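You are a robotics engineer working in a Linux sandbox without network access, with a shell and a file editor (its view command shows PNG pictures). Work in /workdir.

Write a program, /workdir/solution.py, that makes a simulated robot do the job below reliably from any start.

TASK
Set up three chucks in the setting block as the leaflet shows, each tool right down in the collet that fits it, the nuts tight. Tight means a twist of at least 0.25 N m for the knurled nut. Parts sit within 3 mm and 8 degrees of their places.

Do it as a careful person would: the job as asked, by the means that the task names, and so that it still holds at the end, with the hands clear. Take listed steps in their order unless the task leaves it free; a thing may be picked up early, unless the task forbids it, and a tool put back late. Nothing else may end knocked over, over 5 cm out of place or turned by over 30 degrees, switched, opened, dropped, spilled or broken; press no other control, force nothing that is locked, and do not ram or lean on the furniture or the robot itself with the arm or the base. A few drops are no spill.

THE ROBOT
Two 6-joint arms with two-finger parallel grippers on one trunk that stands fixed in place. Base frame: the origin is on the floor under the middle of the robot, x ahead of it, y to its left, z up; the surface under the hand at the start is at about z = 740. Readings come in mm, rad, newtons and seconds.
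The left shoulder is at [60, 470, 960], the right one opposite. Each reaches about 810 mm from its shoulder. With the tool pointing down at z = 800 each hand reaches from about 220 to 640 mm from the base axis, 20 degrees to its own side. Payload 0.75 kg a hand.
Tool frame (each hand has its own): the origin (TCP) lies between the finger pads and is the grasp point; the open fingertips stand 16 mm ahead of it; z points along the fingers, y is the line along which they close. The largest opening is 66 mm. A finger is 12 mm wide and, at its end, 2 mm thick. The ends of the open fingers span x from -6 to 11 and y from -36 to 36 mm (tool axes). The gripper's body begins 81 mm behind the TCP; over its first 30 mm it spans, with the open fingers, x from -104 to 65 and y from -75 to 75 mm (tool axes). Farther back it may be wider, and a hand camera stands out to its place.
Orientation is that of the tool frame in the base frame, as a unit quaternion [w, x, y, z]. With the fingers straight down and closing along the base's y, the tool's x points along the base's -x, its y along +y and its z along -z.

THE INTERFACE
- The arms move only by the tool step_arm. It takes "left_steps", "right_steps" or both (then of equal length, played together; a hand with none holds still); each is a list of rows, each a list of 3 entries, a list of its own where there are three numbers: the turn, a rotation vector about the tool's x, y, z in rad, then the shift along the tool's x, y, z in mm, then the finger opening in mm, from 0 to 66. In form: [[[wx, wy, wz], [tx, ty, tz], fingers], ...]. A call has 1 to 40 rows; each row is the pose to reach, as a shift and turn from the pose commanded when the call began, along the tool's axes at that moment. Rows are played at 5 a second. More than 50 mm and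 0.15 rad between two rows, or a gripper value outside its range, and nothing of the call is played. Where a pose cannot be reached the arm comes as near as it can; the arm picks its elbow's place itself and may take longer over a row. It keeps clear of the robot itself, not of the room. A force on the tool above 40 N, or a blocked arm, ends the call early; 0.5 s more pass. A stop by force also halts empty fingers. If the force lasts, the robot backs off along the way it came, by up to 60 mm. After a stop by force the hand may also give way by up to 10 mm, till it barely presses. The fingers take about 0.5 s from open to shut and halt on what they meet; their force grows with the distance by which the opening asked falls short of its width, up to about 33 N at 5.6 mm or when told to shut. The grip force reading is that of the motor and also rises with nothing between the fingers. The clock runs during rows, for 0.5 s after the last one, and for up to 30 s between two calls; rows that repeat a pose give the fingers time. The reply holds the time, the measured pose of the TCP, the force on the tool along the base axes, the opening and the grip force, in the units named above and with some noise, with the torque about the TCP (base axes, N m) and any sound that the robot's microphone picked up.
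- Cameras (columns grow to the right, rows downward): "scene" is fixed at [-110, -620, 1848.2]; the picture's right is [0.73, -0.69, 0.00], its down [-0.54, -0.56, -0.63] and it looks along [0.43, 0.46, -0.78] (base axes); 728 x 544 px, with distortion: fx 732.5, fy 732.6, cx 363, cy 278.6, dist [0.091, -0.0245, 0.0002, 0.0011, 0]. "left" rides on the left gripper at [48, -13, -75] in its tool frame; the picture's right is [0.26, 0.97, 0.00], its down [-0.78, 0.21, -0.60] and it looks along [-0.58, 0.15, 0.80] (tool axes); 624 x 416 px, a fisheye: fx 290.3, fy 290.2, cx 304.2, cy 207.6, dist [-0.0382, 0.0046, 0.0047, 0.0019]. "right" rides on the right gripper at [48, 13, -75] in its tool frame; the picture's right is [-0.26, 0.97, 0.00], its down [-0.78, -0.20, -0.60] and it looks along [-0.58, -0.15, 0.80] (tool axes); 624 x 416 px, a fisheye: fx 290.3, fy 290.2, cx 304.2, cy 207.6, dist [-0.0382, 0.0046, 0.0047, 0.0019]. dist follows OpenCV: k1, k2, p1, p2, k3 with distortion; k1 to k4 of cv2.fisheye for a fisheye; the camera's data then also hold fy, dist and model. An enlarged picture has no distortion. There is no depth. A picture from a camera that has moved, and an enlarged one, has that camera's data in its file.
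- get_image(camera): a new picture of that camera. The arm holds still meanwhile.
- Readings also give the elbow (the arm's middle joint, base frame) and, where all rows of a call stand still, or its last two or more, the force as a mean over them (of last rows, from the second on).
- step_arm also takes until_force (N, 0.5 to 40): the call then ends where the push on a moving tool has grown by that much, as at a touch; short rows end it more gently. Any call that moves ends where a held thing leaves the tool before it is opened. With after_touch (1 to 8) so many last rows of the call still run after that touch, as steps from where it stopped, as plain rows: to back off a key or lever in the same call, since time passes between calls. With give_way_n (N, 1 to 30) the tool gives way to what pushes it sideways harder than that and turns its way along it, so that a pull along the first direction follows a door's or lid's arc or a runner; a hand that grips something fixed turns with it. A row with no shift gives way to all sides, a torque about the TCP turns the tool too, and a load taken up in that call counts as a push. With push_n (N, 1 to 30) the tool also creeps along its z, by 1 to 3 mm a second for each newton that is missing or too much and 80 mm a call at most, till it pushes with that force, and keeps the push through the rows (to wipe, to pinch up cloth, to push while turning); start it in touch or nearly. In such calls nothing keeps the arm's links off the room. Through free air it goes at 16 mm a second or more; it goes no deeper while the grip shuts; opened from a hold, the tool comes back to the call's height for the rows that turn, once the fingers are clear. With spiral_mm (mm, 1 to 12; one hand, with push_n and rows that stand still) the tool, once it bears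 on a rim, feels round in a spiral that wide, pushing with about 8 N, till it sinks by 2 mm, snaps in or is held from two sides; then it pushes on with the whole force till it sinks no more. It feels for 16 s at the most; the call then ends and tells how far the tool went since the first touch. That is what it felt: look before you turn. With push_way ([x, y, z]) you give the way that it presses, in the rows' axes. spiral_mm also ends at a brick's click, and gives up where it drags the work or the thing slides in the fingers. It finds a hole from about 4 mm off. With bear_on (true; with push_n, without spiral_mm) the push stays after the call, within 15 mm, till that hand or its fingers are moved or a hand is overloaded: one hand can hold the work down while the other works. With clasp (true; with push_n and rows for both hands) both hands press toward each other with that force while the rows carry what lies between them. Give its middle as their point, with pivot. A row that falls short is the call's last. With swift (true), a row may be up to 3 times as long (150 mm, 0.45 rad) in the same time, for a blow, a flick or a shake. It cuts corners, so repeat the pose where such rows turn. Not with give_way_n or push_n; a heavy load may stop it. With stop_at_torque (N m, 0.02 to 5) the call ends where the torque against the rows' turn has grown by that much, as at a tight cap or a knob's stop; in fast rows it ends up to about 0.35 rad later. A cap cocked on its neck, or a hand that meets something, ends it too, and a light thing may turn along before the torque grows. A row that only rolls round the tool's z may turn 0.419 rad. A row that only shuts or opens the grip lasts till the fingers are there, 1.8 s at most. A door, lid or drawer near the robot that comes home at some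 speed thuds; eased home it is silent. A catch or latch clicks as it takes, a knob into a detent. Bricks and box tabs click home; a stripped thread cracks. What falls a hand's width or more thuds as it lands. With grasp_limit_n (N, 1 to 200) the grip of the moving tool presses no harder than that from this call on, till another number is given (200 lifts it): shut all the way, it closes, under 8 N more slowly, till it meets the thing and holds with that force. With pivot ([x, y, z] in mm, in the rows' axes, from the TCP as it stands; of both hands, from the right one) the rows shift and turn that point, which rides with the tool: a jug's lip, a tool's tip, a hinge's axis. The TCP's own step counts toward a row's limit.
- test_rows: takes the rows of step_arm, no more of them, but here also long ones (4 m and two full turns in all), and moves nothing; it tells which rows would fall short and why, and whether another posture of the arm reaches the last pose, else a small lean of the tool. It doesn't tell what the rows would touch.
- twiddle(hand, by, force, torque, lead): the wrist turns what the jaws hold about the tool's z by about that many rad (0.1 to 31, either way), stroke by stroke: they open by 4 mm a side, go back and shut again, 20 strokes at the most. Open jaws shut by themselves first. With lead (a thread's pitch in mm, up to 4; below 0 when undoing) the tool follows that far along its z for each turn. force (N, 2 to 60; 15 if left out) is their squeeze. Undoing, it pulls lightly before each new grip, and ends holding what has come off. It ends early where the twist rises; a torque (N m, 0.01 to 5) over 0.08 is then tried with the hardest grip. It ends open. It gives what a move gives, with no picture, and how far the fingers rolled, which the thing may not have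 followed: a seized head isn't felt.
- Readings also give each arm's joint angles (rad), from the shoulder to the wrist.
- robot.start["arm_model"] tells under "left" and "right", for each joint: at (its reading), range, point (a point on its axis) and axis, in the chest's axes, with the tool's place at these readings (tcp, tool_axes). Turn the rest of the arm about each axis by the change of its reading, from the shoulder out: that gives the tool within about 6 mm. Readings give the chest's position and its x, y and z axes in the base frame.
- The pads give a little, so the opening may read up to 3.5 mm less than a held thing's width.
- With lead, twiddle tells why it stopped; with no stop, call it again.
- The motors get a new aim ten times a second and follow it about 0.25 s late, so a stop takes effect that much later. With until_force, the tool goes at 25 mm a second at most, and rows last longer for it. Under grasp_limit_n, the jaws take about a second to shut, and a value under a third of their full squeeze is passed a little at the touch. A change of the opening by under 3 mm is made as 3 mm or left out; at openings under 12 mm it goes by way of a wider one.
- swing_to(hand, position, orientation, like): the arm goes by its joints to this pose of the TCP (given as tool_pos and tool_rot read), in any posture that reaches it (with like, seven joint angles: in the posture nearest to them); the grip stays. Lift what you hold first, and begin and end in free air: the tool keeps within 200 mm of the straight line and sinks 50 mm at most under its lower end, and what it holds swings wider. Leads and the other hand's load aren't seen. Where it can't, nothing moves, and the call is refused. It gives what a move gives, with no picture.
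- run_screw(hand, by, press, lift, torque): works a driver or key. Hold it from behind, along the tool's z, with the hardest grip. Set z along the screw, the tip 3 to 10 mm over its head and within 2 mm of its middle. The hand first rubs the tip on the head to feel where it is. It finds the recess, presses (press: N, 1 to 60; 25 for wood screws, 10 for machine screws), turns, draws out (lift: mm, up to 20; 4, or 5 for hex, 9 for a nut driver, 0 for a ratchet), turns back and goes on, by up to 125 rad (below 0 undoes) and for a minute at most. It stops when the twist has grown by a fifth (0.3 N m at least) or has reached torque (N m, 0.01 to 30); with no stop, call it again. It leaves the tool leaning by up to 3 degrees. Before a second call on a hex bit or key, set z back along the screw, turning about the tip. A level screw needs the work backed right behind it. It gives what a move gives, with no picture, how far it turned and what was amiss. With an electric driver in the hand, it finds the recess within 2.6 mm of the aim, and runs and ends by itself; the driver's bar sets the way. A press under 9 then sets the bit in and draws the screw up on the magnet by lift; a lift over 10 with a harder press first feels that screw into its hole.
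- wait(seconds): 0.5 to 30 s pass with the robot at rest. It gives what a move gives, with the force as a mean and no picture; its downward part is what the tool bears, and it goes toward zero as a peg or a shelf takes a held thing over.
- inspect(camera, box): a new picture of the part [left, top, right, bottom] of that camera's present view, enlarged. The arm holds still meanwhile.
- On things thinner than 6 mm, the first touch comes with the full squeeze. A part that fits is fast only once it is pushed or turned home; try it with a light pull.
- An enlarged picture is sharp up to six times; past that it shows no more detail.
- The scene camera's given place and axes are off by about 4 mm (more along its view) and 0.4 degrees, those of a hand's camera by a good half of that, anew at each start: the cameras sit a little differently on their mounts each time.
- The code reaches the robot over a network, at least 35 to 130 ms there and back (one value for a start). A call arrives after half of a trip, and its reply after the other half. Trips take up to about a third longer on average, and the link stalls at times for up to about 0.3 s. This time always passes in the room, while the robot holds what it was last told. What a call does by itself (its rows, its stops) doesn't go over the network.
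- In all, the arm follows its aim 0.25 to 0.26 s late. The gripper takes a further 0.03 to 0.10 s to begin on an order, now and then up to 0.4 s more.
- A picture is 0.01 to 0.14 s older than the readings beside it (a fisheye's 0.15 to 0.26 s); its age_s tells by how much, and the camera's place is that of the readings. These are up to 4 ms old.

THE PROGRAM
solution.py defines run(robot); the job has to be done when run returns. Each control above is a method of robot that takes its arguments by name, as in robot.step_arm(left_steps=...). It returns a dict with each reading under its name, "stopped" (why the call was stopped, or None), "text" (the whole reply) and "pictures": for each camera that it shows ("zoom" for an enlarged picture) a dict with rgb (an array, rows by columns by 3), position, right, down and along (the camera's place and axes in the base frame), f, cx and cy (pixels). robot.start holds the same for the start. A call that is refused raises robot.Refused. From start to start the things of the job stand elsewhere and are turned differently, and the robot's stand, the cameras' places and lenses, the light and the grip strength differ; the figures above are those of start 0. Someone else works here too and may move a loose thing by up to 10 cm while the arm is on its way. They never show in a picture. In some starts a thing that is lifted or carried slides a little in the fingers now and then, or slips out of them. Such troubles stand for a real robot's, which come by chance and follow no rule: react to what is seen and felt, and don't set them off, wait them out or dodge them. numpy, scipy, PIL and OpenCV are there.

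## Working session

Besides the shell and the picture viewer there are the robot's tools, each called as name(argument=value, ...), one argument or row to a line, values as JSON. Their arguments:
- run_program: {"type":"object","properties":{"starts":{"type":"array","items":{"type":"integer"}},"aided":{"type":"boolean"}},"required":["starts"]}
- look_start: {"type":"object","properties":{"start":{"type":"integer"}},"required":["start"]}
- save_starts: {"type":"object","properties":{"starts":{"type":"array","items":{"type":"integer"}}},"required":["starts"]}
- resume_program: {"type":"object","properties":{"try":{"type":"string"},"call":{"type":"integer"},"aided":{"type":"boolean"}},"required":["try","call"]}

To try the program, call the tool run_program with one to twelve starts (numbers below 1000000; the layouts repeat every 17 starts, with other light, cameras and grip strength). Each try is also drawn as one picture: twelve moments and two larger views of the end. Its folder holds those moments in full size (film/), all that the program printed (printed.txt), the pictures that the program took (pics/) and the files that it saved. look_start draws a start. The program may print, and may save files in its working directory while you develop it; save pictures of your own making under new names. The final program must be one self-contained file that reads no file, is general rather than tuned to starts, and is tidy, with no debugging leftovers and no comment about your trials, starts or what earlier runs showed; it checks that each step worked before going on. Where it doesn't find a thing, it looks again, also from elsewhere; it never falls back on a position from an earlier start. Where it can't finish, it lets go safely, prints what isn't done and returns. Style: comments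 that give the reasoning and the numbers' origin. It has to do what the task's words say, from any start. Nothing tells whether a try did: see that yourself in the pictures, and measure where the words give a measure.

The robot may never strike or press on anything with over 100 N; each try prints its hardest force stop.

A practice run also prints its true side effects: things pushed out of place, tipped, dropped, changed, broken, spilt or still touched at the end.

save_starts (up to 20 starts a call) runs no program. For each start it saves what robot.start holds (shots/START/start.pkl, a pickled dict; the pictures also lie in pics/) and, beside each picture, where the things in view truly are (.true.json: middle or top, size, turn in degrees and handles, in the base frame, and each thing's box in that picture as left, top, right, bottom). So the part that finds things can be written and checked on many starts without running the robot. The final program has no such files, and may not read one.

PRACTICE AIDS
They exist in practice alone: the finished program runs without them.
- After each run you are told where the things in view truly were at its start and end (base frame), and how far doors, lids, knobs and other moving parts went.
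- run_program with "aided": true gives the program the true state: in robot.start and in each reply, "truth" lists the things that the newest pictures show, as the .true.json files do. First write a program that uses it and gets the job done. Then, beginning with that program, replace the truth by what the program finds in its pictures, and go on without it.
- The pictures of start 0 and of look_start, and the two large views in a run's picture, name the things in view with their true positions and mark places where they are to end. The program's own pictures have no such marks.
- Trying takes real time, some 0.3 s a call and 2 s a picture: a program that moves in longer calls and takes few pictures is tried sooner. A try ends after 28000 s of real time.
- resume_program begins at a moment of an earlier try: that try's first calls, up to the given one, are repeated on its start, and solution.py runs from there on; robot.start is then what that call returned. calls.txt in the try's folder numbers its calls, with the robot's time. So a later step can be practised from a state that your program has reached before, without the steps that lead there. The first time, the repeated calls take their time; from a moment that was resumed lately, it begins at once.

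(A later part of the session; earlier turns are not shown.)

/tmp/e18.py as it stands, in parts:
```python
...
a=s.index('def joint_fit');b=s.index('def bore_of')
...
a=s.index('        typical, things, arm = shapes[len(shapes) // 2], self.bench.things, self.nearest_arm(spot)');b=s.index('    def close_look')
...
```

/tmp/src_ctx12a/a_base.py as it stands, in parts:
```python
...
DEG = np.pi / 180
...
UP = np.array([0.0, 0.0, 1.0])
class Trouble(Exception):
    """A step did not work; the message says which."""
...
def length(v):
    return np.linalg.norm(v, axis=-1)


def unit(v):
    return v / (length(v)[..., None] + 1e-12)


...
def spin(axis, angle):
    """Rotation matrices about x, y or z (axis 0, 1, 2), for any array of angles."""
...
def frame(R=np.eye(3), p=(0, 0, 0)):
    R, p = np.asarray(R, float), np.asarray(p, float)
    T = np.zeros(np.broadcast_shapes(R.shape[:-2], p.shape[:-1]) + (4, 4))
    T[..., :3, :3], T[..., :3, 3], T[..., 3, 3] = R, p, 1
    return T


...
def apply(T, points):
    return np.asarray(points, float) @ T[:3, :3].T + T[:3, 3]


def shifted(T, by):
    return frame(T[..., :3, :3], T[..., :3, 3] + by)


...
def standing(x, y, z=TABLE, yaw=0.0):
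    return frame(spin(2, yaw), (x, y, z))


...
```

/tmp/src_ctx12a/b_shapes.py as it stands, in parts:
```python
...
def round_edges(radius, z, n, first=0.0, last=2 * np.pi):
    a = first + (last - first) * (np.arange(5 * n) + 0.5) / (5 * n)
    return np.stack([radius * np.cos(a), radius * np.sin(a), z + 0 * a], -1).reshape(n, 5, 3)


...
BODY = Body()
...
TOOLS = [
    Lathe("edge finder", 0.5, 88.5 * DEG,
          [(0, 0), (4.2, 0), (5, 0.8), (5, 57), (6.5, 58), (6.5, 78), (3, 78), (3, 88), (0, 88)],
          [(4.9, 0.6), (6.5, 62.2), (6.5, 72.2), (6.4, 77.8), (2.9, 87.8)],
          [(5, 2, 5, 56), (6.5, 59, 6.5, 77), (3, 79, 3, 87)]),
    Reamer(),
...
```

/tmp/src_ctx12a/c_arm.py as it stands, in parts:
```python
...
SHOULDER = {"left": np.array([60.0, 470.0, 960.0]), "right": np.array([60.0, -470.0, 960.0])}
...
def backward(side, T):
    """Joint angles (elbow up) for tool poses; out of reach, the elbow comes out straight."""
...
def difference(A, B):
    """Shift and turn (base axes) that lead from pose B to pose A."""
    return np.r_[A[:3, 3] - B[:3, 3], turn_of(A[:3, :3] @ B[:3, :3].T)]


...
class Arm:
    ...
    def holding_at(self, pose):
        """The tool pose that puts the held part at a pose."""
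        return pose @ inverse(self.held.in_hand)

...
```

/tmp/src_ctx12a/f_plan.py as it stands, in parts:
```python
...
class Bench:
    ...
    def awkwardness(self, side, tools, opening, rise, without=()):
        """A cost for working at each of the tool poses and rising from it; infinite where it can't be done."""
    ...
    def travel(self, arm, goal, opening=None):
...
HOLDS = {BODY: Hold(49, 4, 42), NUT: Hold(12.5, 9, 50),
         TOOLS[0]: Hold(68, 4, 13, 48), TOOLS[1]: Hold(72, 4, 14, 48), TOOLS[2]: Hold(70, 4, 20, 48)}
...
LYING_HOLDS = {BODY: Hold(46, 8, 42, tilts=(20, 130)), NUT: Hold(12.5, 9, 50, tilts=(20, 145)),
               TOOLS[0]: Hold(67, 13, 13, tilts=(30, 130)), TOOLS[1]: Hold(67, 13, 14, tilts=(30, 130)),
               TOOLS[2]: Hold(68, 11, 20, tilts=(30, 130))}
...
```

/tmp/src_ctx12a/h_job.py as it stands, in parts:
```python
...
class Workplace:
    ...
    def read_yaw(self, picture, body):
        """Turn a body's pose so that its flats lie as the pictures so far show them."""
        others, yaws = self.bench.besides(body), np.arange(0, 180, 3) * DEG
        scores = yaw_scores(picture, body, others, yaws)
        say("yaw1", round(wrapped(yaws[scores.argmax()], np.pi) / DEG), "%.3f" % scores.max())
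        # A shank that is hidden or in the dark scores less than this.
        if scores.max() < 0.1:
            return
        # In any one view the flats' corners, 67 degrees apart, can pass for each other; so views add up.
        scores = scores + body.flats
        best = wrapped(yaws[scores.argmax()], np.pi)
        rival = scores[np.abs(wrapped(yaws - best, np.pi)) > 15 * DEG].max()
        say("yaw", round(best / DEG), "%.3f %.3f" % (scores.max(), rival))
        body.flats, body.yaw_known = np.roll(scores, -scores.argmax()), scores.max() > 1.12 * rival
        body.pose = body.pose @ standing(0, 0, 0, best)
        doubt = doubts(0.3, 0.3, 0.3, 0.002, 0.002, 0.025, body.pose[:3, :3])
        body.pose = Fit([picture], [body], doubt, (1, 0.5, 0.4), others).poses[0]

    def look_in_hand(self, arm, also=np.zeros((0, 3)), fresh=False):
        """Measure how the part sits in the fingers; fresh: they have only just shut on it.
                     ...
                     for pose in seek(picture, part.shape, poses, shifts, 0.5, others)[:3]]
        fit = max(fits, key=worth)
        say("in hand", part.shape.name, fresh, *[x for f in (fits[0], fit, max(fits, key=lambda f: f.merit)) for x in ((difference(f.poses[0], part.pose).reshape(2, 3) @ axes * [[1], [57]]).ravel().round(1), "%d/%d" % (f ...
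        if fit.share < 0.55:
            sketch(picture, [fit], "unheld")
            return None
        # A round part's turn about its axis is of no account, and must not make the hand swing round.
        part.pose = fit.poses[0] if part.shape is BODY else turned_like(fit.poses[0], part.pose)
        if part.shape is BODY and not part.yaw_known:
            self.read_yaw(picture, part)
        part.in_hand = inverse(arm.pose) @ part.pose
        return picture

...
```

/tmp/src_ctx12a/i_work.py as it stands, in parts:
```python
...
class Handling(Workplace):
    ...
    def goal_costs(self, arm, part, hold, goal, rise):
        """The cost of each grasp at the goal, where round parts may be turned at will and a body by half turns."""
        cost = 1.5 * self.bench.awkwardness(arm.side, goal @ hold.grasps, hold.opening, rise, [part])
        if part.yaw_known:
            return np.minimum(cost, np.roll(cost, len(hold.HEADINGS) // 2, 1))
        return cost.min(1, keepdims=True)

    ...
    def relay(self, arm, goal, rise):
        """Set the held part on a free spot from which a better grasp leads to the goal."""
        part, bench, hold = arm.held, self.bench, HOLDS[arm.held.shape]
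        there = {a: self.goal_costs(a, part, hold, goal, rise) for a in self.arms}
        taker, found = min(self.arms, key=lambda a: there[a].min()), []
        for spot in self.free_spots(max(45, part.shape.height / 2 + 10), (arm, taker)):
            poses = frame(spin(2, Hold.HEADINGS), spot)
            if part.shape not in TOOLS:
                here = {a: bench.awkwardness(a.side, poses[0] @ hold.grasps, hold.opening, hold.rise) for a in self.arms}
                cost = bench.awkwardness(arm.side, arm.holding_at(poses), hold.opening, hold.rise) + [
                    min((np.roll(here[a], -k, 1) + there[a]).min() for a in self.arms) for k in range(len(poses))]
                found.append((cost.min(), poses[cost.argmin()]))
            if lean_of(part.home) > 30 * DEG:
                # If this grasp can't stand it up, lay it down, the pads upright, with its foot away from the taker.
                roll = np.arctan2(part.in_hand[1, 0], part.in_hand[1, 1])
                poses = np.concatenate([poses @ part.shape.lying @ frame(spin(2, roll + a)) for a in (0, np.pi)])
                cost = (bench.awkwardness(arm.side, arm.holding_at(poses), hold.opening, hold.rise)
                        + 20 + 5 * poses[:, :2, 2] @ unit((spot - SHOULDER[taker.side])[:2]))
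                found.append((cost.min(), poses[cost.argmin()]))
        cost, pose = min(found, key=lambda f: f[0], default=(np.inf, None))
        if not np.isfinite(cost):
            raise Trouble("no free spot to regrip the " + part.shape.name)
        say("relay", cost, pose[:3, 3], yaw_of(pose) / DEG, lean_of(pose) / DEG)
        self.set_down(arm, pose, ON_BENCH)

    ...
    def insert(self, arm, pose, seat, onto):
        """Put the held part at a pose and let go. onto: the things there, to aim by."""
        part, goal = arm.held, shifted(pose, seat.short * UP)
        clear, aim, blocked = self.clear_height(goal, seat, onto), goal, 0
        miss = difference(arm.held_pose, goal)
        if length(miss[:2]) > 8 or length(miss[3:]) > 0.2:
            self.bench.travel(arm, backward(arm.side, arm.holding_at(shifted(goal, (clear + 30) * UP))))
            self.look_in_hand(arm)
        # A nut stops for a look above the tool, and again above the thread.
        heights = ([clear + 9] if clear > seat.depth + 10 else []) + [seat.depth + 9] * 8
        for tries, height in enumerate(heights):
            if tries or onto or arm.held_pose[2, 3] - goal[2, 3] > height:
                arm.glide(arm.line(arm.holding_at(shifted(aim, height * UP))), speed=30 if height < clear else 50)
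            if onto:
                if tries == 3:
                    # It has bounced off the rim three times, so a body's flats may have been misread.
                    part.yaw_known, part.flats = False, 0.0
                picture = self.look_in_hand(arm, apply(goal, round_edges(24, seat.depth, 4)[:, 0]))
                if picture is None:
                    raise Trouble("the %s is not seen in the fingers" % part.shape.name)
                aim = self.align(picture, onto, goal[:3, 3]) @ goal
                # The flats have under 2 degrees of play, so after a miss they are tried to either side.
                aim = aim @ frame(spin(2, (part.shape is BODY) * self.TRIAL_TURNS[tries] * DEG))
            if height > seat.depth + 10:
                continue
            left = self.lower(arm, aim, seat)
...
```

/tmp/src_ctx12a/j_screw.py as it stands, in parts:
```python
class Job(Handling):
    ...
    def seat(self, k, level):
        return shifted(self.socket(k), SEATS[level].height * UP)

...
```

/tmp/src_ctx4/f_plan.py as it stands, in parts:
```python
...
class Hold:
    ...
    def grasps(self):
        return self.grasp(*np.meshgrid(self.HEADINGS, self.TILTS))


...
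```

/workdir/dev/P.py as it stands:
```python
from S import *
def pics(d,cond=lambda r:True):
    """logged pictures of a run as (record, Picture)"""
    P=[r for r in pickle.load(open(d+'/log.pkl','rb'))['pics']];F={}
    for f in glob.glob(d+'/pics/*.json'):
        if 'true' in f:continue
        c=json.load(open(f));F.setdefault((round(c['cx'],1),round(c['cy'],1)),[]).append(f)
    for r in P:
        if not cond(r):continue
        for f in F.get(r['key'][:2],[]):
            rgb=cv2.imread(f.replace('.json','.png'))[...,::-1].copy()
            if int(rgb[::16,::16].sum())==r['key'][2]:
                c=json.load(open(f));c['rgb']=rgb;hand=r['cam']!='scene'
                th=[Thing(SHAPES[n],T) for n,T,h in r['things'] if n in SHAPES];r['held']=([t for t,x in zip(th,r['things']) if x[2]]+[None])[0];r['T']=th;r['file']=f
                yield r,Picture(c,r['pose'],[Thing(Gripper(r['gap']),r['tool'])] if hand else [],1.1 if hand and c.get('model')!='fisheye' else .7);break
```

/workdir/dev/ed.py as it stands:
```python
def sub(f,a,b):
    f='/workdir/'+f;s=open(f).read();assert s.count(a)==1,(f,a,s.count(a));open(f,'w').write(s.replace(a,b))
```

```bash
cd /workdir && grep -h "^.*yaw" runs/047_start*/out.txt | head -150; cat dev/ev.sh; cat dev/ed.py; cat dev/x32.py dev/x33.py
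```

```text
[100 322] yaw1 3 0.162
[100 322] yaw 3 0.162 0.131
[105 338] yaw1 -3 0.215
[105 338] yaw -3 0.372 0.277
[107 340] yaw1 0 0.317
[107 340] yaw 0 0.688 0.490
[146 384] yaw1 66 0.451
[146 384] yaw 66 0.451 0.414
[148 387] yaw1 0 0.474
[148 387] yaw 0 0.925 0.765
[150 390] yaw1 0 0.471
[150 390] yaw 0 1.396 1.165
[152 393] yaw1 0 0.372
[152 393] yaw 0 1.768 1.448
[210 569] yaw1 24 0.180
[210 569] yaw 24 0.180 0.120
[213 573] yaw1 0 0.186
[213 573] yaw 0 0.365 0.219
[215 576] yaw1 0 0.174
[215 576] yaw 0 0.540 0.346
[55 160] yaw1 54 0.115
[55 160] yaw 54 0.115 0.110
[59 176] yaw1 -54 0.191
[59 176] yaw -54 0.287 0.232
[63 188] yaw1 0 0.223
[63 188] yaw 0 0.510 0.352
[65 191] yaw1 0 0.301
[65 191] yaw 0 0.811 0.533
[111 248] yaw1 12 0.117
[111 248] yaw 12 0.117 0.091
[113 252] yaw1 -6 0.120
[113 252] yaw -6 0.233 0.155
[115 255] yaw1 0 0.166
[115 255] yaw 0 0.399 0.250
[147 301] yaw1 27 0.088
[149 303] yaw1 39 0.057
[152 306] yaw1 -48 0.037
[154 309] yaw1 21 0.472
[154 309] yaw 21 0.472 0.277
[172 348] yaw1 -3 0.115
[172 348] yaw 0 0.582 0.370
[174 350] yaw1 0 0.186
[174 350] yaw 0 0.768 0.450
[53 162] yaw1 42 0.148
[53 162] yaw 42 0.148 0.070
[57 170] yaw1 0 0.204
[57 170] yaw 0 0.352 0.193
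[59 173] yaw1 3 0.297
[59 173] yaw 3 0.639 0.419
[94 223] yaw1 -39 0.208
[94 223] yaw -39 0.208 0.111
[97 228] yaw1 -60 0.103
[97 228] yaw 0 0.290 0.193
[99 231] yaw1 0 0.314
[99 231] yaw 0 0.604 0.373
[144 286] yaw1 6 0.180
[144 286] yaw 6 0.180 0.142
[147 292] yaw1 0 0.138
[147 292] yaw 0 0.318 0.204
[149 295] yaw1 0 0.136
[149 295] yaw 0 0.454 0.292
[57 159] yaw1 24 0.184
[57 159] yaw 24 0.184 0.101
[59 163] yaw1 3 0.181
[59 163] yaw 3 0.361 0.207
[61 165] yaw1 0 0.277
[61 165] yaw 0 0.638 0.372
[95 204] yaw1 48 0.223
[95 204] yaw 48 0.223 0.163
[97 207] yaw1 0 0.234
[97 207] yaw 0 0.457 0.312
[99 210] yaw1 0 0.232
[99 210] yaw 0 0.689 0.459
[137 253] yaw1 36 0.191
[137 253] yaw 36 0.191 0.131
[141 266] yaw1 -3 0.144
[141 266] yaw 0 0.326 0.230
[143 268] yaw1 -3 0.231
[143 268] yaw -3 0.551 0.415
[55 165] yaw1 30 0.151
[55 165] yaw 30 0.151 0.106
[58 171] yaw1 0 0.145
[58 171] yaw 0 0.296 0.184
[60 174] yaw1 0 0.160
[60 174] yaw 0 0.456 0.315
[98 218] yaw1 72 0.218
[98 218] yaw 72 0.218 0.156
[100 220] yaw1 0 0.226
[100 220] yaw 0 0.444 0.300
[102 223] yaw1 0 0.247
[102 223] yaw 0 0.691 0.435
[125 266] yaw1 -3 0.151
[125 266] yaw 0 0.835 0.535
[127 268] yaw1 -3 0.151
[127 268] yaw 0 0.986 0.654
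[168 317] yaw1 -81 0.139
[168 317] yaw -81 0.139 0.117
[171 323] yaw1 -3 0.128
[171 323] yaw -3 0.260 0.202
[173 326] yaw1 -3 0.176
[173 326] yaw 0 0.422 0.333
[54 162] yaw1 9 0.158
[54 162] yaw 9 0.158 0.139
[57 168] yaw1 12 0.000
[59 170] yaw1 0 0.000
[102 220] yaw1 72 0.332
[102 220] yaw 72 0.332 0.277
[146 286] yaw1 48 0.168
[146 286] yaw 48 0.168 0.141
[149 291] yaw1 0 0.178
[149 291] yaw 0 0.346 0.275
[151 293] yaw1 0 0.184
[151 293] yaw 0 0.531 0.407
[190 344] yaw1 -63 0.089
[192 346] yaw1 -51 0.154
[192 346] yaw -51 0.154 0.151
[194 348] yaw1 21 0.147
[194 348] yaw 12 0.301 0.265
[236 397] yaw1 12 0.263
[236 397] yaw 12 0.263 0.224
[282 456] yaw1 3 0.070
[284 458] yaw1 -3 0.120
[284 458] yaw -3 0.448 0.328
[142 412] yaw1 -42 0.097
[144 414] yaw1 24 0.295
[144 414] yaw 24 0.295 0.256
[169 468] yaw1 0 0.135
[169 468] yaw 0 0.430 0.310
[171 470] yaw1 0 0.187
[171 470] yaw 0 0.617 0.432
[216 521] yaw1 -90 0.197
[216 521] yaw -90 0.197 0.155
[219 526] yaw1 -3 0.157
[219 526] yaw -3 0.346 0.255
[221 529] yaw1 0 0.230
[221 529] yaw 0 0.576 0.423
[256 573] yaw1 24 0.126
[256 573] yaw 24 0.126 0.113
[258 576] yaw1 0 0.113
[258 576] yaw 0 0.240 0.193
[260 579] yaw1 0 0.195
[260 579] yaw 0 0.435 0.304
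[184 526] yaw1 -81 0.141
[184 526] yaw -81 0.141 0.115
[188 542] yaw1 9 0.117
[188 542] yaw 0 0.219 0.163
[190 544] yaw1 0 0.220
[190 544] yaw 0 0.439 0.251
[262 641] yaw1 72 0.162
[262 641] yaw 72 0.162 0.160
#!/bin/bash
# events of a try
grep "DROP\|PRINT\|close\|pin \|aside\|survey\|patch\|GONE\|relay\|Error\|real\|!! [^s]\|!! .*force on\|search.*(" $1/out.txt | sed 's/array//g; s/np.float64//g; s/np.True_/U/g; s/np.False_/L/g; s/(the readings.*//' | cut -c1-${2:-130}
def sub(f,a,b):
    f='/workdir/'+f;s=open(f).read();assert s.count(a)==1,(f,a,s.count(a));open(f,'w').write(s.replace(a,b))
# drop test with forced makeshift holds; no tightening
_rng=[None];_plan={};_play3=Arm.play
def _drop(s,aims,opening=None,**o):
    if _rng[0] is None:
        _rng[0]=g=np.random.default_rng(int(s.robot.start['pictures']['scene']['position'][0]*10)%9973)
        for kind in ('body','collet','tool','nut'):_plan[kind]=[int(g.integers(1,6)),2]
    p=s.held
    if p and len(aims)>=4 and s.opening==0 and len(s.hold.tilts) not in (1,37):
        kind='tool' if p.shape in TOOLS else p.shape.name.split()[-1];c=_plan[kind];c[0]-=1
        if c[0]==0:
            k=int(_rng[0].integers(2,len(aims)))
            if (forward(s.side,aims[k]+s.error[:6])@p.in_hand)[2,3]>TABLE+105:c[0]=1
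            else:
                c[1]-=1;c[0]=int(_rng[0].integers(5,10))*c[1]
                _play3(s,aims[:k],opening,**o);say('DROP',p.shape.name,s.held_pose[:3,3])
                s.held=None;_play3(s,[aims[k]],s.gap+6);_play3(s,[aims[k]],0);s.held=p;s.check_reply()
    return _play3(s,aims,opening,**o)
Arm.play=_drop
def _t(s,k):s.tight[k]=True
Job.tighten=_t
_forced={};_pick=Handling.pick;_mh=makeshift_holds
def _pick2(s,part,goal,rise):
    if not part.upright and not _forced.get(part.shape):
        _forced[part.shape]=1;say('FORCED');s.cramped.append(part.middle)
        ok=[h for h in _mh(part.shape) if s.best_grasp(part,h[1])[0]<5]
        if ok:
            h=ok[_rng[0].integers(len(ok))];globals()['makeshift_holds']=lambda shape:(globals().__setitem__('makeshift_holds',_mh),[h])[1]
            raise Cramped('forced')
    return _pick(s,part,goal,rise)
Handling.pick=_pick2
# forced failure to put a part back, once for one kind of part
_ins=Handling.insert;_bo=Handling.back_out;_st={'n':0,'fail':0}
def _ins2(s,arm,pose,seat,onto):
    if onto:
        _st['n']+=1
        if _st['n']==2+int(s.scene.robot.start['pictures']['scene']['position'][0]*10)%10:
            _st['fail']=2;raise Trouble('forced trouble')
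    return _ins(s,arm,pose,seat,onto)
def _bo2(s,arm):
    if arm.held and _st['fail']:
        _st['fail']-=1;raise Trouble('forced no way back')
    return _bo(s,arm)
Handling.insert=_ins2;Handling.back_out=_bo2
```

```bash
cd /workdir && cat src/d_sight.py
```

```text
# --------------------------------------------------------------------- sight

class Picture:
    """A picture with its lens and the best estimate of where it was taken from.

    mask: 1 where things are to be sought in it, else 0. covered: 1 where an arm is in the way.
    """

    mask, covered = 1, None

    def __init__(self, data, pose, hidden_by=(), blur=0.7):
        self.rgb, self.pose, self.hidden_by, self.blur = data["rgb"], pose, list(hidden_by), blur
        self.focal = np.array([data["f"], data.get("fy", data["f"])])
        self.centre = np.array([data["cx"], data["cy"]])
        self.fisheye, self.dist = data.get("model") == "fisheye", data.get("dist")
        self.size = np.array(self.rgb.shape[1::-1])
        # The root evens out the contrast between the black and the bright parts.
        self.soft = cv2.GaussianBlur(np.sqrt(self.rgb.astype(np.float32) / 255 + 0.02), (0, 0), blur)

    @property
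    def eye(self):
        return self.pose[:3, 3]

    def project(self, P):
        q = (np.asarray(P, float) - self.eye) @ self.pose[:3, :3]
        if self.fisheye:
            r = length(q[..., :2]) + 1e-12
            a = np.arctan2(r, q[..., 2])
            xy = q[..., :2] * (a * np.polyval(np.r_[self.dist[::-1], 1], a * a) / r)[..., None]
        else:
            xy = q[..., :2] / np.maximum(q[..., 2:], 1e-3)
            if self.dist is not None:
                k1, k2, p1, p2, k3 = self.dist
                xy = xy.clip(-1.5, 1.5)
                x, y = xy[..., 0], xy[..., 1]
                r2 = x * x + y * y
                xy = xy * (1 + r2 * (k1 + r2 * (k2 + r2 * k3)))[..., None] + np.stack(
                    [2 * p1 * x * y + p2 * (r2 + 2 * x * x), p1 * (r2 + 2 * y * y) + 2 * p2 * x * y], -1)
        return xy * self.focal + self.centre

    def slopes(self, P):
        """Pixels per mm of a point's shift along x, y and z: (..., 3, 2)."""
        return (self.project(P[..., None, :] + 0.01 * np.eye(3)) - self.project(P)[..., None, :]) / 0.01

    def scale(self, P):
        return float(np.linalg.svd(self.slopes(np.asarray(P, float)))[1].mean())

    def shows(self, pixels, margin=4):
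        inside = ((pixels > margin) & (pixels < self.size - 1 - margin)).all(-1)
        if self.covered is not None:
            inside &= self.sample(self.covered, pixels) == 0
        # A fisheye's picture is black beyond its circle.
        return inside & (length(pixels - self.centre) < 1.03 * self.focal[0]) if self.fisheye else inside

    def past(self, arms):
        """The picture, with what the arms cover left out."""
        self.covered = np.zeros(self.rgb.shape[:2], np.uint8)
        for *centre, radius in np.vstack([limbs(arm.side, arm.joints) for arm in arms]):
            rim = centre + round_edges(radius, 0, 4)[..., :2].reshape(-1, 2) @ across(centre - self.eye)
            cv2.fillConvexPoly(self.covered, np.int32(self.project(rim).clip(-9999, 9999)), 1)
        return self

    def without(self, things, mask=1):
        """A copy in which nothing is sought where the things show, nor outside a mask."""
        picture = copy(self)
        picture.mask = np.ones(self.rgb.shape[:2], np.uint8) * mask
        for thing in things:
            outline = cv2.convexHull(np.int32(self.project(thing.points).clip(-9999, 9999)))
            cv2.fillConvexPoly(picture.mask, outline, 0)
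            cv2.polylines(picture.mask, [outline], True, 0, 9)
        return picture

    def sample(self, image, pixels):
        flat = np.asarray(pixels, np.float32).reshape(-1, 2)
        padded = np.resize(flat, (-(-len(flat) // 512) * 512, 2)).reshape(-1, 512, 2)
        values = cv2.remap(image, padded, None, cv2.INTER_LINEAR, borderMode=cv2.BORDER_REPLICATE)
        return values.reshape(-1, *image.shape[2:])[:len(flat)].reshape(pixels.shape[:-1] + image.shape[2:])

    def unhidden(self, P, things):
        """Which points have a free line of sight past the things."""
        sight = unit(self.eye - P)
        free = np.ones(len(P), bool)
        for thing in list(things) + self.hidden_by:
            reach = np.hypot(thing.shape.radius, thing.shape.height / 2) + 1
            nearest = ((thing.middle - P) * sight).sum(1)
            near = free & (nearest > -reach) & (length(P + nearest[:, None] * sight - thing.middle) < reach)
            if near.any():
                first = np.maximum(nearest[near] - reach, 1.0)
                last = np.minimum(nearest[near] + reach, length(self.eye - P[near]))
                t = first[:, None] + (last - first)[:, None] * np.linspace(0, 1, 40) ** 1.3
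                free[near] = thing.distance(P[near, None] + t[..., None] * sight[near, None]).min(1) > -0.45
        return free

    def edges_of(self, things, others=()):
        """The things' edges that this picture should show, in the base frame."""
        E = np.concatenate([apply(t.pose, t.shape.edges(apply(inverse(t.pose), self.eye))) for t in things])
        E = E[self.shows(self.project(E[:, 2]))]
        return E[self.unhidden(E[:, 2], list(things) + list(others))]

    def match(self, E, reach):
        """Seek each edge across its run, up to reach pixels: its normal, offset and strength."""
        pixels = self.project(E)
        along = unit(pixels[:, -1] - pixels[:, 0])
        normal = np.stack([-along[:, 1], along[:, 0]], 1)
        step = max(0.5, reach / 16)
        k = max(1, int(round(1.4 * self.blur / step)))
        offsets = step * np.arange(-int(reach / step) - k - 1, int(reach / step) + k + 2)
        profile = self.sample(self.soft, pixels[:, :, None] + offsets[:, None] * normal[:, None, None]).mean(1)
        rise, offsets = length(profile[:, 2 * k:] - profile[:, :-2 * k]), offsets[k:-k]
        peaks = np.zeros_like(rise)
        peaks[:, 1:-1] = rise[:, 1:-1] * ((rise[:, 1:-1] >= rise[:, 2:]) & (rise[:, 1:-1] > rise[:, :-2]))
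        # The root keeps a glint from outbidding the edge that lies where it should.
        best = np.argmax(np.sqrt(peaks) * np.exp(-(offsets / reach) ** 2), 1).clip(1, len(offsets) - 2)
        before, top, after = (rise[np.arange(len(E)), best + i] for i in (-1, 0, 1))
        offset = offsets[best] + step * np.clip((after - before) / (2 * (2 * top - before - after) + 1e-9), -0.5, 0.5)
        return normal, offset, peaks[np.arange(len(E)), best]


class Fit:
    """The rigid motion that lays the edges of some things onto pictures.

    doubt: a 6 x n matrix whose columns are the shifts and turns (about the point
    pivot) that are thought possible, one standard deviation each.
    reaches: how far edges are sought in each round, in mm.
    """

    EDGE = 0.025      # the least rise over two pixels that counts as an edge; grain stays below it

    def __init__(self, pictures, things, doubt, reaches, others=(), pivot=None, start=None):
        self.things, self.doubt, first = things, doubt, things[0]
        self.pivot = first.middle if pivot is None else pivot
        if first.shape.yaw_doubt:
            axis = first.pose[:3, 2] * first.shape.yaw_doubt
            self.doubt = np.c_[doubt, np.r_[np.cross(axis, self.pivot - first.middle), axis]]
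        self.u = np.zeros(self.doubt.shape[1]) if start is None else np.array(start, float)
        self.seen = self.good = 0
        self.information = np.zeros((6, 6))
        for reach in reaches:
            if not self.improve(pictures, others, reach):
                break

    @property
    def move(self):
        return motion(self.doubt @ self.u, self.pivot)

    @property
    def share(self):
        """The share of the edges in view that were found where they belong."""
        return self.good / max(self.seen, 12)

    @property
    def merit(self):
        return self.good * self.share

    @property
    def poses(self):
        return [self.move @ thing.pose for thing in self.things]

    @property
    def thing(self):
        return Thing(self.things[0].shape, self.poses[0])

    def improve(self, pictures, others, reach):
        moved = [Thing(thing.shape, pose) for thing, pose in zip(self.things, self.poses)]
        pivot = apply(self.move, self.pivot)
        rows = []
        self.edges = []  # dev
        for picture in pictures:
            E = picture.edges_of(moved, others)
            self.edges.append(E)  # dev
            if len(E):
                scale = picture.scale(E[:, 2].mean(0))
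                pixels = max(reach * scale, 2.0)
                normal, offset, rise = picture.match(E, pixels)
                per_mm = (picture.slopes(E[:, 2]) * normal[:, None]).sum(-1)
                # An edge is good to about half a pixel, or to the 0.15 mm of the shapes.
                rows.append(np.c_[per_mm, np.cross(E[:, 2] - pivot, per_mm), offset, rise,
                                  np.tile([pixels, np.hypot(0.5, 0.15 * scale)], (len(E), 1))])
        if not rows:
            self.seen = self.good = 0
            return False
        rows = np.concatenate(rows)
        J, (offset, rise, pixels, noise) = rows[:, :6], rows[:, 6:].T
        A, change = J @ self.doubt, np.zeros(len(self.u))
        for share in (0.5, 0.35, 0.25, 0.2):
            width = np.maximum(share * pixels, noise)
            weight = np.minimum(rise / (2 * self.EDGE), 1) ** 2 / (1 + ((offset - A @ change) / width) ** 2) ** 2
            weight /= 4 * width ** 2
            self.covariance = np.linalg.inv((A.T * weight) @ A + np.eye(len(self.u)))
            change = self.covariance @ ((A.T * weight) @ offset - self.u)
        self.u = self.u + change
        self.information = (J.T * weight) @ J
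        found = (np.abs(offset - A @ change) < 2 * noise) & (rise > self.EDGE)
        self.found = found  # dev
        self.seen, self.good = len(rows), int(found.sum())
        return True


def doubts(x=0, y=0, z=0, roll=0, pitch=0, yaw=0, axes=np.eye(3)):
    """Standard deviations along and about some axes, as a Fit takes them."""
    sizes = np.array([x, y, z, roll, pitch, yaw], float)
    return (np.kron(np.eye(2), axes) * sizes)[:, sizes > 0]


class Grain:
    """The lie of a picture's edges, blurred, to score a shape at many places at once."""

    def __init__(self, picture, blur):
        self.picture, self.blur = picture, float(np.clip(blur, 0.5, 20))
        dx, dy = (cv2.Sobel(picture.soft, cv2.CV_32F, *d, scale=1 / 8) for d in ((1, 0), (0, 1)))
        xx, yy, xy = (dx * dx).sum(2), (dy * dy).sum(2), (dx * dy).sum(2)
        # Doubled angles, so that clutter scores zero; every clear edge counts alike.
        lie = np.stack([xx - yy, 2 * xy], -1) * (picture.mask / (xx + yy + Fit.EDGE ** 2))[..., None]
        self.lie = cv2.GaussianBlur(lie, (0, 0), self.blur)

    def score(self, E, shifts, weights=1.0):
        """The mean agreement of the edges E with the picture, for each shift (mm)."""
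        picture = self.picture
        pixels = picture.project(E)
        along = unit(pixels[:, -1] - pixels[:, 0])
        wanted = -(np.stack([along[:, 0] ** 2 - along[:, 1] ** 2, 2 * along[:, 0] * along[:, 1]]) * weights).T
        at = pixels[:, 2, None].astype(np.float32) + shifts.astype(np.float32) @ picture.slopes(E[:, 2]).astype(np.float32)
        return np.einsum("gsi,gi->s", picture.sample(self.lie, at), wanted.astype(np.float32)) / len(E)

    def evidence(self, thing, shifts, others=()):
        """A score for each shift of a thing that can be compared between its poses."""
        E, width = self.picture.edges_of([thing], others), 4 * self.blur + 2
        if not len(E):
            return np.zeros(len(shifts))
        # Edges count by their length, and once where they fall together, lest a shape seen end on win.
        pixels = self.picture.project(E)
        spans, nodes = length(pixels[:, -1] - pixels[:, 0]), pixels[:, ::2].reshape(-1, 2)
        near = np.exp(-cdist(pixels[:, 2], nodes, "sqeuclidean") / width ** 2)
        weights = spans / np.maximum(near @ np.repeat(spans / 3, 3) / (1.8 * width), 1)
        return self.score(E, shifts, weights) * len(E) / np.sqrt(weights.sum() + 1e-9)


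def across(sight):
    """Two axes at right angles to a line of sight."""
    return np.linalg.svd(sight[None])[2][1:]


def grid(half, step, axes=np.eye(3)[:2]):
    """Shifts that fill a square, or a cube if three axes are given."""
    marks = np.arange(-half + step / 2, half, step)
    return np.stack(np.meshgrid(*[marks] * len(axes)), -1).reshape(-1, len(axes)) @ np.array(axes)


def seek(picture, shape, poses, shifts, blur, others=()):
    """Each of the poses after the shift that lays the shape best onto the picture; the best first."""
    grain, found = Grain(picture, blur * picture.scale(Thing(shape, poses[0]).middle)), []
    yaws = shape.yaws if length(picture.eye - poses[0][:3, 3]) < shape.NEAR else [0.0]
    for pose in (np.array(poses)[:, None] @ frame(spin(2, yaws))).reshape(-1, 4, 4):
        scores = grain.evidence(Thing(shape, pose), shifts, others)
        found.append((scores.max(), shifted(pose, shifts[scores.argmax()])))
    return [pose for _, pose in sorted(found, key=lambda f: -f[0])]


def best_fit(picture, shape, poses, doubt, reaches, others=(), pivot=None):
    """Fit from each of several first guesses and keep the one that the picture bears out best."""
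    return max((Fit([picture], [Thing(shape, pose)], doubt, reaches, others, pivot) for pose in poses),
               key=lambda fit: fit.merit)


class Camera:
    """Takes pictures, whole or enlarged round given points. arm is None for the scene camera."""

    def __init__(self, robot, arm=None):
        self.robot, self.arm = robot, arm
        self.name = arm.side if arm else "scene"
        data = robot.start["pictures"][self.name]
        self.view = Picture(data, stated_camera(data))

    def aimed(self):
        """The camera's present view, for projecting into."""
        if self.arm:
            self.view.pose = self.arm.camera(self.arm.read)
        return self.view

    def take(self, around=None, margin=0.0):
        if around is None:
            return self.develop(self.robot.get_image(camera=self.name)["pictures"][self.name])
        view = self.aimed()
        pixels = view.project(around)
        margin *= view.scale(np.mean(around, 0))
        low, high = pixels.min(0) - margin, pixels.max(0) + margin
        # Past six times an enlargement shows no more.
        half = np.minimum(max((high - low).max(), view.size[0] / 6), view.size - 2) / 2
        middle = np.clip((low + high) / 2, half, view.size - 1 - half)
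        return self.enlarge(np.r_[middle - half, middle + half])

    def enlarge(self, box):
        reply = self.robot.inspect(camera=self.name, box=[int(round(v)) for v in box])
        return self.develop(reply["pictures"]["zoom"])

    def develop(self, data):
        arm = self.arm
        if not arm:
            return Picture(data, self.view.pose)
        # The camera's stated place tells where the joints have crept to meanwhile.
        tool = stated_camera(data) @ inverse(arm.seat)
        arm.read = arm.joints_at(tool, arm.read, turn_doubt=1e-4, joint_doubt=3e-3)
        # A hand camera's enlargements are soft and grainy; more blur costs them no detail.
        picture = Picture(data, arm.camera(arm.read), [Thing(Gripper(arm.gap), arm.pose)],
                          0.7 if data.get("model") == "fisheye" else 1.1)
        picture.read = arm.read
        return picture

    def mosaic(self, corners, per_mm):
        """One fine picture of a region, pieced together from enlargements."""
        view = self.aimed()
        zoom = np.clip(per_mm / view.scale(corners.mean(0)), 1.5, 6)
        outline = cv2.convexHull(view.project(corners).astype(np.float32))
        low = np.maximum(outline.min((0, 1)), 0)
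        high = np.minimum(outline.max((0, 1)), view.size - 1)
        tile = view.size / zoom
        counts = np.ceil((high - low) / (tile - 3)).astype(int)
        tiles = []
        for x in np.linspace(low[0], max(high[0] - tile[0], low[0]), counts[0]):
            for y in np.linspace(low[1], max(high[1] - tile[1], low[1]), counts[1]):
                box = np.minimum([x, y] + tile * [[0, 0], [1, 0], [1, 1], [0, 1]], view.size - 1)
                if cv2.intersectConvexConvex(outline, box.astype(np.float32))[0] > 0.02 * tile.prod():
                    tiles.append(self.enlarge(np.r_[box[0], box[2]]))
        return stitched(tiles, view)


def stitched(tiles, whole):
    """Paste enlargements together, each brought to the whole picture's exposure."""
    focal = np.mean([t.focal[0] for t in tiles])
    low = np.min([-t.centre / t.focal for t in tiles], 0) * focal
    high = np.max([(t.size - t.centre) / t.focal for t in tiles], 0) * focal
    size = tuple(int(v) for v in high - low)
    canvas = np.zeros(size[::-1] + (3,), np.uint8)
    for t in tiles:
        pixels = (grid(0.5, 0.02, np.eye(2)) + 0.5) * t.size
        sights = apply(t.pose, np.c_[(pixels - t.centre) / t.focal, np.ones(len(pixels))])
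        gain = np.median(whole.sample(whole.soft, whole.project(sights)) / t.sample(t.soft, pixels), 0) ** 2
        warp = np.c_[np.diag(focal / t.focal), -t.centre * focal / t.focal - low]
        evened = np.clip(t.rgb[1:-1, 1:-1] * gain, 0, 255).astype(np.uint8)
        warp[:, 2] += warp[:, :2].sum(1)
        cv2.warpAffine(evened, warp, size, canvas, borderMode=cv2.BORDER_TRANSPARENT)
    return Picture({"rgb": canvas, "f": focal, "cx": -low[0], "cy": -low[1]}, whole.pose)
```

```bash
cd /workdir && python3 - <<'E'
import sys; sys.path.insert(0,'dev')
from ed import sub
sub('src/h_job.py','''        body.pose = body.pose @ standing(0, 0, 0, best)
''','''        body.pose = body.pose @ standing(0, 0, 0, best)
        if body.in_hand is not None:
            body.home = body.home @ standing(0, 0, 0, best)
''')
sub('src/h_job.py','''        if part.shape is BODY and not part.yaw_known:
            self.read_yaw(picture, part)
''','''        # One clear view of the flats scores about 0.3, a dim one half of that.
        if part.shape is BODY and not (part.yaw_known and np.max(part.flats) > 0.3):
            self.read_yaw(picture, part)
''')
sub('src/i_work.py','''        miss = difference(arm.held_pose, goal)
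        if length(miss[:2]) > 8 or length(miss[3:]) > 0.2:
            self.bench.travel(arm, backward(arm.side, arm.holding_at(shifted(goal, (clear + 30) * UP))))
            self.look_in_hand(arm)
''','''
        def look(*also):
            picture = self.look_in_hand(arm, *also)
            # The hand's way was planned for the turn that the part seemed to have.
            if length(difference(arm.held_pose, goal)[3:]) > 40 * DEG:
                raise Trouble("the %s sits otherwise in the fingers than it seemed to" % part.shape.name)
            return picture

        miss = difference(arm.held_pose, goal)
        if length(miss[:2]) > 8 or length(miss[3:]) > 0.2:
            self.bench.travel(arm, backward(arm.side, arm.holding_at(shifted(goal, (clear + 30) * UP))))
            look()
''')
sub('src/i_work.py','''picture = self.look_in_hand(arm, apply(goal, round_edges(24, seat.depth, 4)[:, 0]))''','''picture = look(apply(goal, round_edges(24, seat.depth, 4)[:, 0]))''')
sub('src/i_work.py','''        cost = 1.5 * self.bench.awkwardness(arm.side, goal @ hold.grasps, hold.opening, rise, [part])
''','''        if hold is not HOLDS[part.shape] and part.shape not in TOOLS:
            # It has to be stood on the bench first, which a flatter hand's camera would meet.
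            return np.where(hold.tilts > 55 * DEG, np.inf, 0.0)[:, None]
        cost = 1.5 * self.bench.awkwardness(arm.side, goal @ hold.grasps, hold.opening, rise, [part])
''')
sub('src/i_work.py','''        part, bench, hold = arm.held, self.bench, HOLDS[arm.held.shape]
        there = {a: self.goal_costs(a, part, hold, goal, rise) for a in self.arms}
''','''        part, bench = arm.held, self.bench
        hold, lying = HOLDS[part.shape], LYING_HOLDS[part.shape]
        there = {a: self.goal_costs(a, part, hold, goal, rise) for a in self.arms}
''')
sub('src/i_work.py','''                # If this grasp can't stand it up, lay it down, the pads upright, with its foot away from the taker.
                roll = np.arctan2(part.in_hand[1, 0], part.in_hand[1, 1])
                poses = np.concatenate([poses @ part.shape.lying @ frame(spin(2, roll + a)) for a in (0, np.pi)])
                cost = (bench.awkwardness(arm.side, arm.holding_at(poses), hold.opening, hold.rise)
                        + 20 + 5 * poses[:, :2, 2] @ unit((spot - SHOULDER[taker.side])[:2]))
                found.append((cost.min(), poses[cost.argmin()]))
''','''                # If this grasp can't stand it up, lay it down, the pads upright, turned as suits the next one.
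                poses = poses @ part.shape.lying
                tools = poses[:, None] @ lying.grasps[:, 0]
                onward = np.min([bench.awkwardness(a.side, tools, lying.opening, lying.rise)
                                 + self.goal_costs(a, part, lying, goal, rise).T for a in self.arms], (0, 2))
                roll = np.arctan2(part.in_hand[1, 0], part.in_hand[1, 1])
                poses = np.concatenate([poses @ frame(spin(2, roll + a)) for a in (0, np.pi)])
                cost = (bench.awkwardness(arm.side, arm.holding_at(poses), hold.opening, hold.rise)
                        + 15 + np.tile(np.minimum(onward, 15), 2))
                found.append((cost.min(), poses[cost.argmin()]))
''')
E
grep -n "relay\|grasp chuck\|turn cost" runs/047_start157/out.txt | head -40; grep -n "" runs/047_start150/out.txt | sed -n '/T[123]: /,+1p' | head; ls runs/047_start150 | head -60
```

```text
19:[87 261] grasp chuck body [495.47 312.14 773.  ] left cost 0.4 tilt 20 49 0.0
23:[90 272] grasp chuck body [497.12 311.37 772.08] left cost 0.4 tilt 20 49 0.0
27:[92 276] grasp chuck body [496.32 311.92 772.19] left cost 0.4 tilt 20 49 0.0
37:[100 287] turn cost 0.21800157552382873
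60:[126 316] grasp chuck body [387.24  93.35 773.  ] left cost 0.5 tilt 35 49 0.0
70:[164 465] grasp chuck body [350.3   72.44 759.98] left cost 8.2 tilt 65 46 0.0
74:[166 502] grasp chuck body [349.19  70.79 760.63] left cost 8.2 tilt 115 46 0.0
84:[176 517] turn cost inf
85:[176 517] relay 15.288344776680454 [505.86 297.47 751.8 ] 151.8729754231566 74.0
98:[194 551] grasp chuck body [489.54 268.86 760.89] left cost 8.2 tilt 100 46 0.0
108:[202 562] turn cost inf
109:[202 562] relay 15.194232616078384 [505.86 297.47 751.8 ] 151.87244332456464 74.0
120:[215 583] grasp chuck body [491.15 270.46 760.89] left cost 8.2 tilt 100 46 0.0
130:[223 593] turn cost inf
131:[223 593] relay 15.194545161484324 [505.86 297.47 751.8 ] 151.651991948688 74.0
140:[234 612] grasp chuck body [489.75 270.12 760.89] left cost 8.2 tilt 100 46 0.0
150:[242 622] turn cost inf
151:[242 622] relay 15.194733125230051 [505.86 297.47 751.8 ] 151.81051800675286 74.0
161:[255 644] grasp chuck body [489.3  268.95 760.89] left cost 8.2 tilt 100 46 0.0
171:[263 655] turn cost inf
172:[263 655] relay 15.194137437504775 [505.86 297.47 751.8 ] 151.83444098777704 74.0
182:[275 674] grasp chuck body [491.32 268.6  760.89] left cost 8.2 tilt 100 46 0.0
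192:[283 684] turn cost inf
193:[283 684] relay 15.194540520924392 [505.86 297.47 751.8 ] 151.8055809740048 74.0
204:[296 705] grasp chuck body [489.58 269.46 760.89] left cost 8.2 tilt 100 46 0.0
214:[304 715] turn cost inf
215:[304 715] relay 15.19466081285054 [505.86 297.47 751.8 ] 151.69500465620314 74.0
226:[317 736] grasp chuck body [489.48 269.09 760.89] left cost 8.2 tilt 100 46 0.0
236:[325 746] turn cost inf
237:[325 746] relay 15.194929744131514 [505.86 297.47 751.8 ] 151.86279686452073 74.0
249:[340 769] grasp chuck body [491.89 270.13 760.89] left cost 8.2 tilt 100 46 0.0
259:[348 779] turn cost inf
260:[348 779] relay 15.1947078396161 [505.86 297.47 751.8 ] 151.78513834006694 74.0
269:[359 798] grasp chuck body [490.72 269.1  760.89] left cost 8.2 tilt 100 46 0.0
279:[367 809] turn cost inf
280:[367 809] relay 15.194707268450756 [505.86 297.47 751.8 ] 151.7280726627458 74.0
290:[379 827] grasp chuck body [491.64 269.17 760.89] left cost 8.2 tilt 100 46 0.0
300:[387 837] turn cost inf
301:[387 837] relay 15.194310807617324 [505.86 297.47 751.8 ] 151.79371549802877 74.0
310:[398 856] grasp chuck body [489.89 270.13 760.89] left cost 8.2 tilt 100 46 0.0
84:[214 575] PRINT T1: the chuck body is not seen in the fingers
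85:[218 585] in hand chuck body False [ 0.1  0.  -0.   0.  -0.3 -0.1] 24/94 [ -0.6  -0.4 -25.4  -0.2   2.   -0. ] 44/103 [ -0.6  -0.4 -25.4  -0.2   2.   -0. ] 44/103
calls.txt
film
film.png
log.pkl
out.txt
pics
printed.txt
s056_close.jpg
s059_close.jpg
s061_close.jpg
s064_close.jpg
s066_close.jpg
s068_close.jpg
s071_close.jpg
s074_close.jpg
s077_close.jpg
s080_close.jpg
s084_close.jpg
s087_close.jpg
s090_close.jpg
s094_close.jpg
s099_close.jpg
s108_close.jpg
s111_close.jpg
s169_close.jpg
s171_close.jpg
s214_unheld.jpg
s218_unheld.jpg
s245_unheld.jpg
s326_seated.jpg
s366_seated.jpg
s400_seated.jpg
s430_seated.jpg
s459_seated.jpg
s488_seated.jpg
s527_seated.jpg
s560_seated.jpg
s599_seated.jpg
s629_seated.jpg
s695_seated.jpg
s730_seated.jpg
s795_seated.jpg
s809_close.jpg
s836_seated.jpg
s903_seated.jpg
solution.py
```

```bash
cd /workdir && cat dev/tcr.py; cat dev/S.py | head -60; cat dev/build.py; sed -n 76,100p runs/047_start150/out.txt | cut -c1-220
```

```text
# share of toppled parts that can be grasped
from P import *
class A:
    def __init__(s,side):s.side=side
def layouts():
    out=[]
    for d in sorted(glob.glob('/workdir/runs/039_start*'))+sorted(glob.glob('/workdir/runs/040_start*')):
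        P=pickle.load(open(d+'/log.pkl','rb'))['pics'];r=[r for r in P if len(r['things'])==15][0]
        out.append([Thing(SHAPES[n],T) for n,T,h in r['things']])
    return out
def cases(shape,n,seed=0):
    g=np.random.default_rng(seed);L=layouts();out=[]
    for f in ('040_start58','040_start60')*(shape is BODY):
        T,th=pickle.load(open('/tmp/c_%s.pkl'%f,'rb'));th=[Thing(SHAPES[a],b) for a,b in th];p=Thing(BODY,T);out.append((p,Bench(th+[p],Leaflets(690 if '58' in f else 670))))
    while len(out)<n:
        th=L[g.integers(len(L))];me=[t for t in th if t.shape is shape];me=me[g.integers(len(me))];rest=[t for t in th if t is not me]
        if shape is not BODY:rest=[t for t in rest if t.shape is not BODY and (shape in COLLETS or t.shape not in COLLETS)]+[Thing(BODY,th[0].pose@frame(p=(0,y,9))) for y in (-75,0,75)]
        b=Bench(rest,Leaflets(th[0].pose[0,3]+135))
        at=me.middle+(th[0].middle-me.middle)*g.uniform(0,1)**2+g.normal(0,35,3)
        p=Thing(shape,standing(at[0],at[1],TABLE,g.uniform(0,7))@shape.lying)
        gap=lambda p:b.distance(p.points[p.points[:,2]>TABLE+5]).min()
        if gap(p)<0.5 or at[0]<260:continue
        way=np.cross(p.pose[:3,2],UP)*g.choice([-1,1])
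        for k in range(int(g.uniform(0,70))):
            q=Thing(shape,shifted(p.pose,way))
            if gap(q)<0.5:break
            p=q
        b.things.append(p);out.append((p,b))
    return out
def cost(p,b,holds):
    for h in holds:
        c=min(b.awkwardness(s,p.pose@h.grasps,h.opening,h.rise).min() for s in ('left','right'))
        if np.isfinite(c):return c
    return np.inf
if __name__=='__main__':
  for shape in [[BODY],[COLLETS[1],TOOLS[0],TOOLS[2]]][int(sys.argv[1])]:
    C=cases(shape,120 if shape is BODY else 60)
    C=[c for c in C if not np.isfinite(cost(*c,[LYING_HOLDS[shape]]))];print(shape.name,'usual fails',len(C),flush=True)
    C=[c for c in C if not np.isfinite(cost(*c,makeshift_holds(shape)))];print('makeshift fails',len(C),[c[0].middle[:2].round().tolist() for c in C],flush=True)
    A0=LYING_HOLDS[shape].ahead
    for name,rolls,spare,rise,ahead in [('tips',[0],9,40,13),('r15',[-15,15],16,40,A0),('r15tips',[-15,15],14,40,13),('r30',[-30,30],22,40,13),('r45',[-45,45],24,40,13),('r15 low',[-15,0,15],14,15,13)]:
        H=[Hold(z,max(ahead,19.5-w/2),w,rise,(0,180),r*DEG,spare) for z,w in WAISTS[shape] for r in rolls]
        print('%8s'%name,np.array([cost(*c,H) for c in C]).round(1),flush=True)
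import sys,glob,json,pickle,time
sys.path.insert(0,'/workdir/dev')
exec(compile(''.join(open(f).read() for f in sorted(glob.glob('/workdir/src/*.py')))+open('/workdir/dev/hooks.py').read(),'src','exec'))
from mont import mont
def loadpic(path,pose=None):
    c=json.load(open(path.replace('.png','.json')));c['rgb']=cv2.imread(path)[...,::-1].copy()
    return Picture(c,stated_camera(c) if pose is None else pose)
def draw(pic,E,good=None,s=1,im=None,gamma=.8):
    if im is None:im=cv2.resize((255*(pic.rgb/255.)**gamma).astype(np.uint8),None,fx=s,fy=s,interpolation=cv2.INTER_CUBIC)
    for i,u in enumerate(pic.project(E)):
        if np.abs(u).max()<3000:cv2.polylines(im,[(((u[1:4]+.5)*s-.5)*16).astype(np.int32)],False,(0,255,0) if good is None or good[i] else (255,0,0),1,cv2.LINE_AA,4)
    return im
def drawfit(pic,f,s=1,im=None):return draw(pic,apply(f.move@inverse(f.last_move),f.edges[0]),f.found,s,im)
def crop(im,u,w,h):
    u=np.int32(u);return cv2.getRectSubPix(im,(w,h),(float(u[0]),float(u[1])))
def loadcp(f):return restore(open(f,'rb').read())
def truths(s):
    T={}
    for f in glob.glob('/workdir/shots/%d/pics/*.true.json'%(s%17)):
        for t in json.load(open(f))['things']:T[(t['name'],tuple(t['centre']))]=t
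    return list(T.values())
SHAPES={s.name:s for s in [BODY,NUT,BLOCK,TOOL_BLOCK,CHUCK_BLOCK]+COLLETS+TOOLS}
import sys,glob,base64,zlib
def build(extra=None,cp=None,out='/workdir/solution.py',dev=True):
    s=''.join(open(f).read() for f in sorted(glob.glob('/workdir/src/*.py')))
    if dev:s+='\n\n'+open('/workdir/dev/hooks.py').read()
    else:s=''.join(l for l in s.splitlines(True) if not (l.strip().startswith(('say(','sketch(','checkpoint(')) or l.rstrip().endswith('# dev')))
    if cp:s+='\nCP=zlib.decompress(base64.b64decode(%r))\n'%base64.b64encode(zlib.compress(open(cp,'rb').read()))
    elif dev:s+='\nCP=None\n'
    for e in extra or ():s+='\n\n'+open(e).read()
    open(out,'w').write(s.rstrip()+'\n');compile(s,'solution.py','exec')
if __name__=='__main__':
    a=sys.argv[1:]
    if a and a[0]=='final':build(dev=False)
    else:build([x for x in a if x.endswith('.py')],([x for x in a if x.endswith('.pkl')]+[None])[0])
[206 568]   lower [-0.43  0.76 29.84  0.03  0.13  0.04] 0 [0.1, 0.1, -2.2]
[207 569]   lower [-0.38  0.55 27.4   0.04  0.15 -0.02] 0 [0.2, -0.1, -1.5]
[208 570]   lower [-0.42  1.34 26.67  0.2   0.16 -0.06] 0 [-1.7, -0.2, -0.4]
[209 571]   lower [-0.44  1.55 26.64  0.33  0.05  0.04] 1.5 [-1.4, -1.1, 7.1]
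[210 572]   lower [-0.51  1.58 26.73  0.37  0.13 -0.  ] 3.0 [-4.6, -2.0, 7.9]
[211 573]   lower [-0.57  1.58 26.73  0.38  0.06  0.12] 4.5 [-3.4, -1.7, 10.8]
[212 574]   lower [-0.55  1.48 26.85  0.37  0.04  0.11] 6.0 [-2.0, -1.6, 14.1]
[214 575] in hand chuck body False [ 0.5 -0.  -0.3  0.  -0.2  0. ] 18/94 [  0.1   0.  -25.4   0.   -0.3   0. ] 38/83 [ 21.4   0.   -8.2   0.1 -17.8   0. ] 40/90
[214 575] PRINT T1: the chuck body is not seen in the fingers
[218 585] in hand chuck body False [ 0.1  0.  -0.   0.  -0.3 -0.1] 24/94 [ -0.6  -0.4 -25.4  -0.2   2.   -0. ] 44/103 [ -0.6  -0.4 -25.4  -0.2   2.   -0. ] 44/103
[219 588]   lower [ 3.46  4.15 35.69  0.55 -1.17  0.56] 0.0 [-4.3, -5.5, 3.6]
[220 588]   lower [-0.04  2.21 35.25  0.39 -0.36  0.16] 0 [6.3, 6.3, -4.9]
[221 590]   lower [ 0.14  2.48 35.46  0.41 -0.32  0.16] 0.5 [-3.8, -3.5, 0.9]
[222 591]   lower [ 0.62  2.45 35.49  0.37 -0.24  0.28] 1.0 [-5.3, -5.4, 2.1]
[223 592]   lower [ 0.56  2.24 35.6   0.41 -0.27  0.21] 1.5 [-0.9, 0.1, 5.1]
[224 593]   lower [ 0.65  2.37 35.61  0.43 -0.29  0.25] 2.0 [-0.9, 0.5, 4.8]
[225 594]   lower [ 4.26  3.58 35.79  0.89 -1.16  0.17] 0.0 [-6.0, -4.8, 6.8]
[226 595]   lower [ 1.25  0.52 35.56  0.13 -0.3   0.03] 0 [4.9, 6.6, -4.8]
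[227 596]   lower [ 1.15  0.32 35.73  0.01 -0.39  0.21] 0.5 [-0.7, -1.1, 3.4]
[228 597]   lower [ 1.52  0.56 35.8   0.24 -0.04 -0.22] 1.0 [-5.3, -6.2, 1.9]
[229 598]   lower [ 1.25  0.43 35.55  0.27 -0.19 -0.01] 1.5 [4.9, 6.7, -2.5]
[230 599]   lower [ 1.91  0.09 35.83  0.37 -0.29 -0.34] 2.0 [-2.9, -3.0, 5.9]
[230 599] PRINT the chuck body does not go in
[231 600]   lower [ 5.42  1.55 35.97  0.68 -1.18  0.17] 0.0 [-2.9, -3.6, 7.2]
[232 602]   lower [ 0.38  0.17 35.27  0.08  0.03  0.04] 0 [5.9, 7.0, -5.6]
```

View /workdir/runs/047_start150/s214_unheld.jpg

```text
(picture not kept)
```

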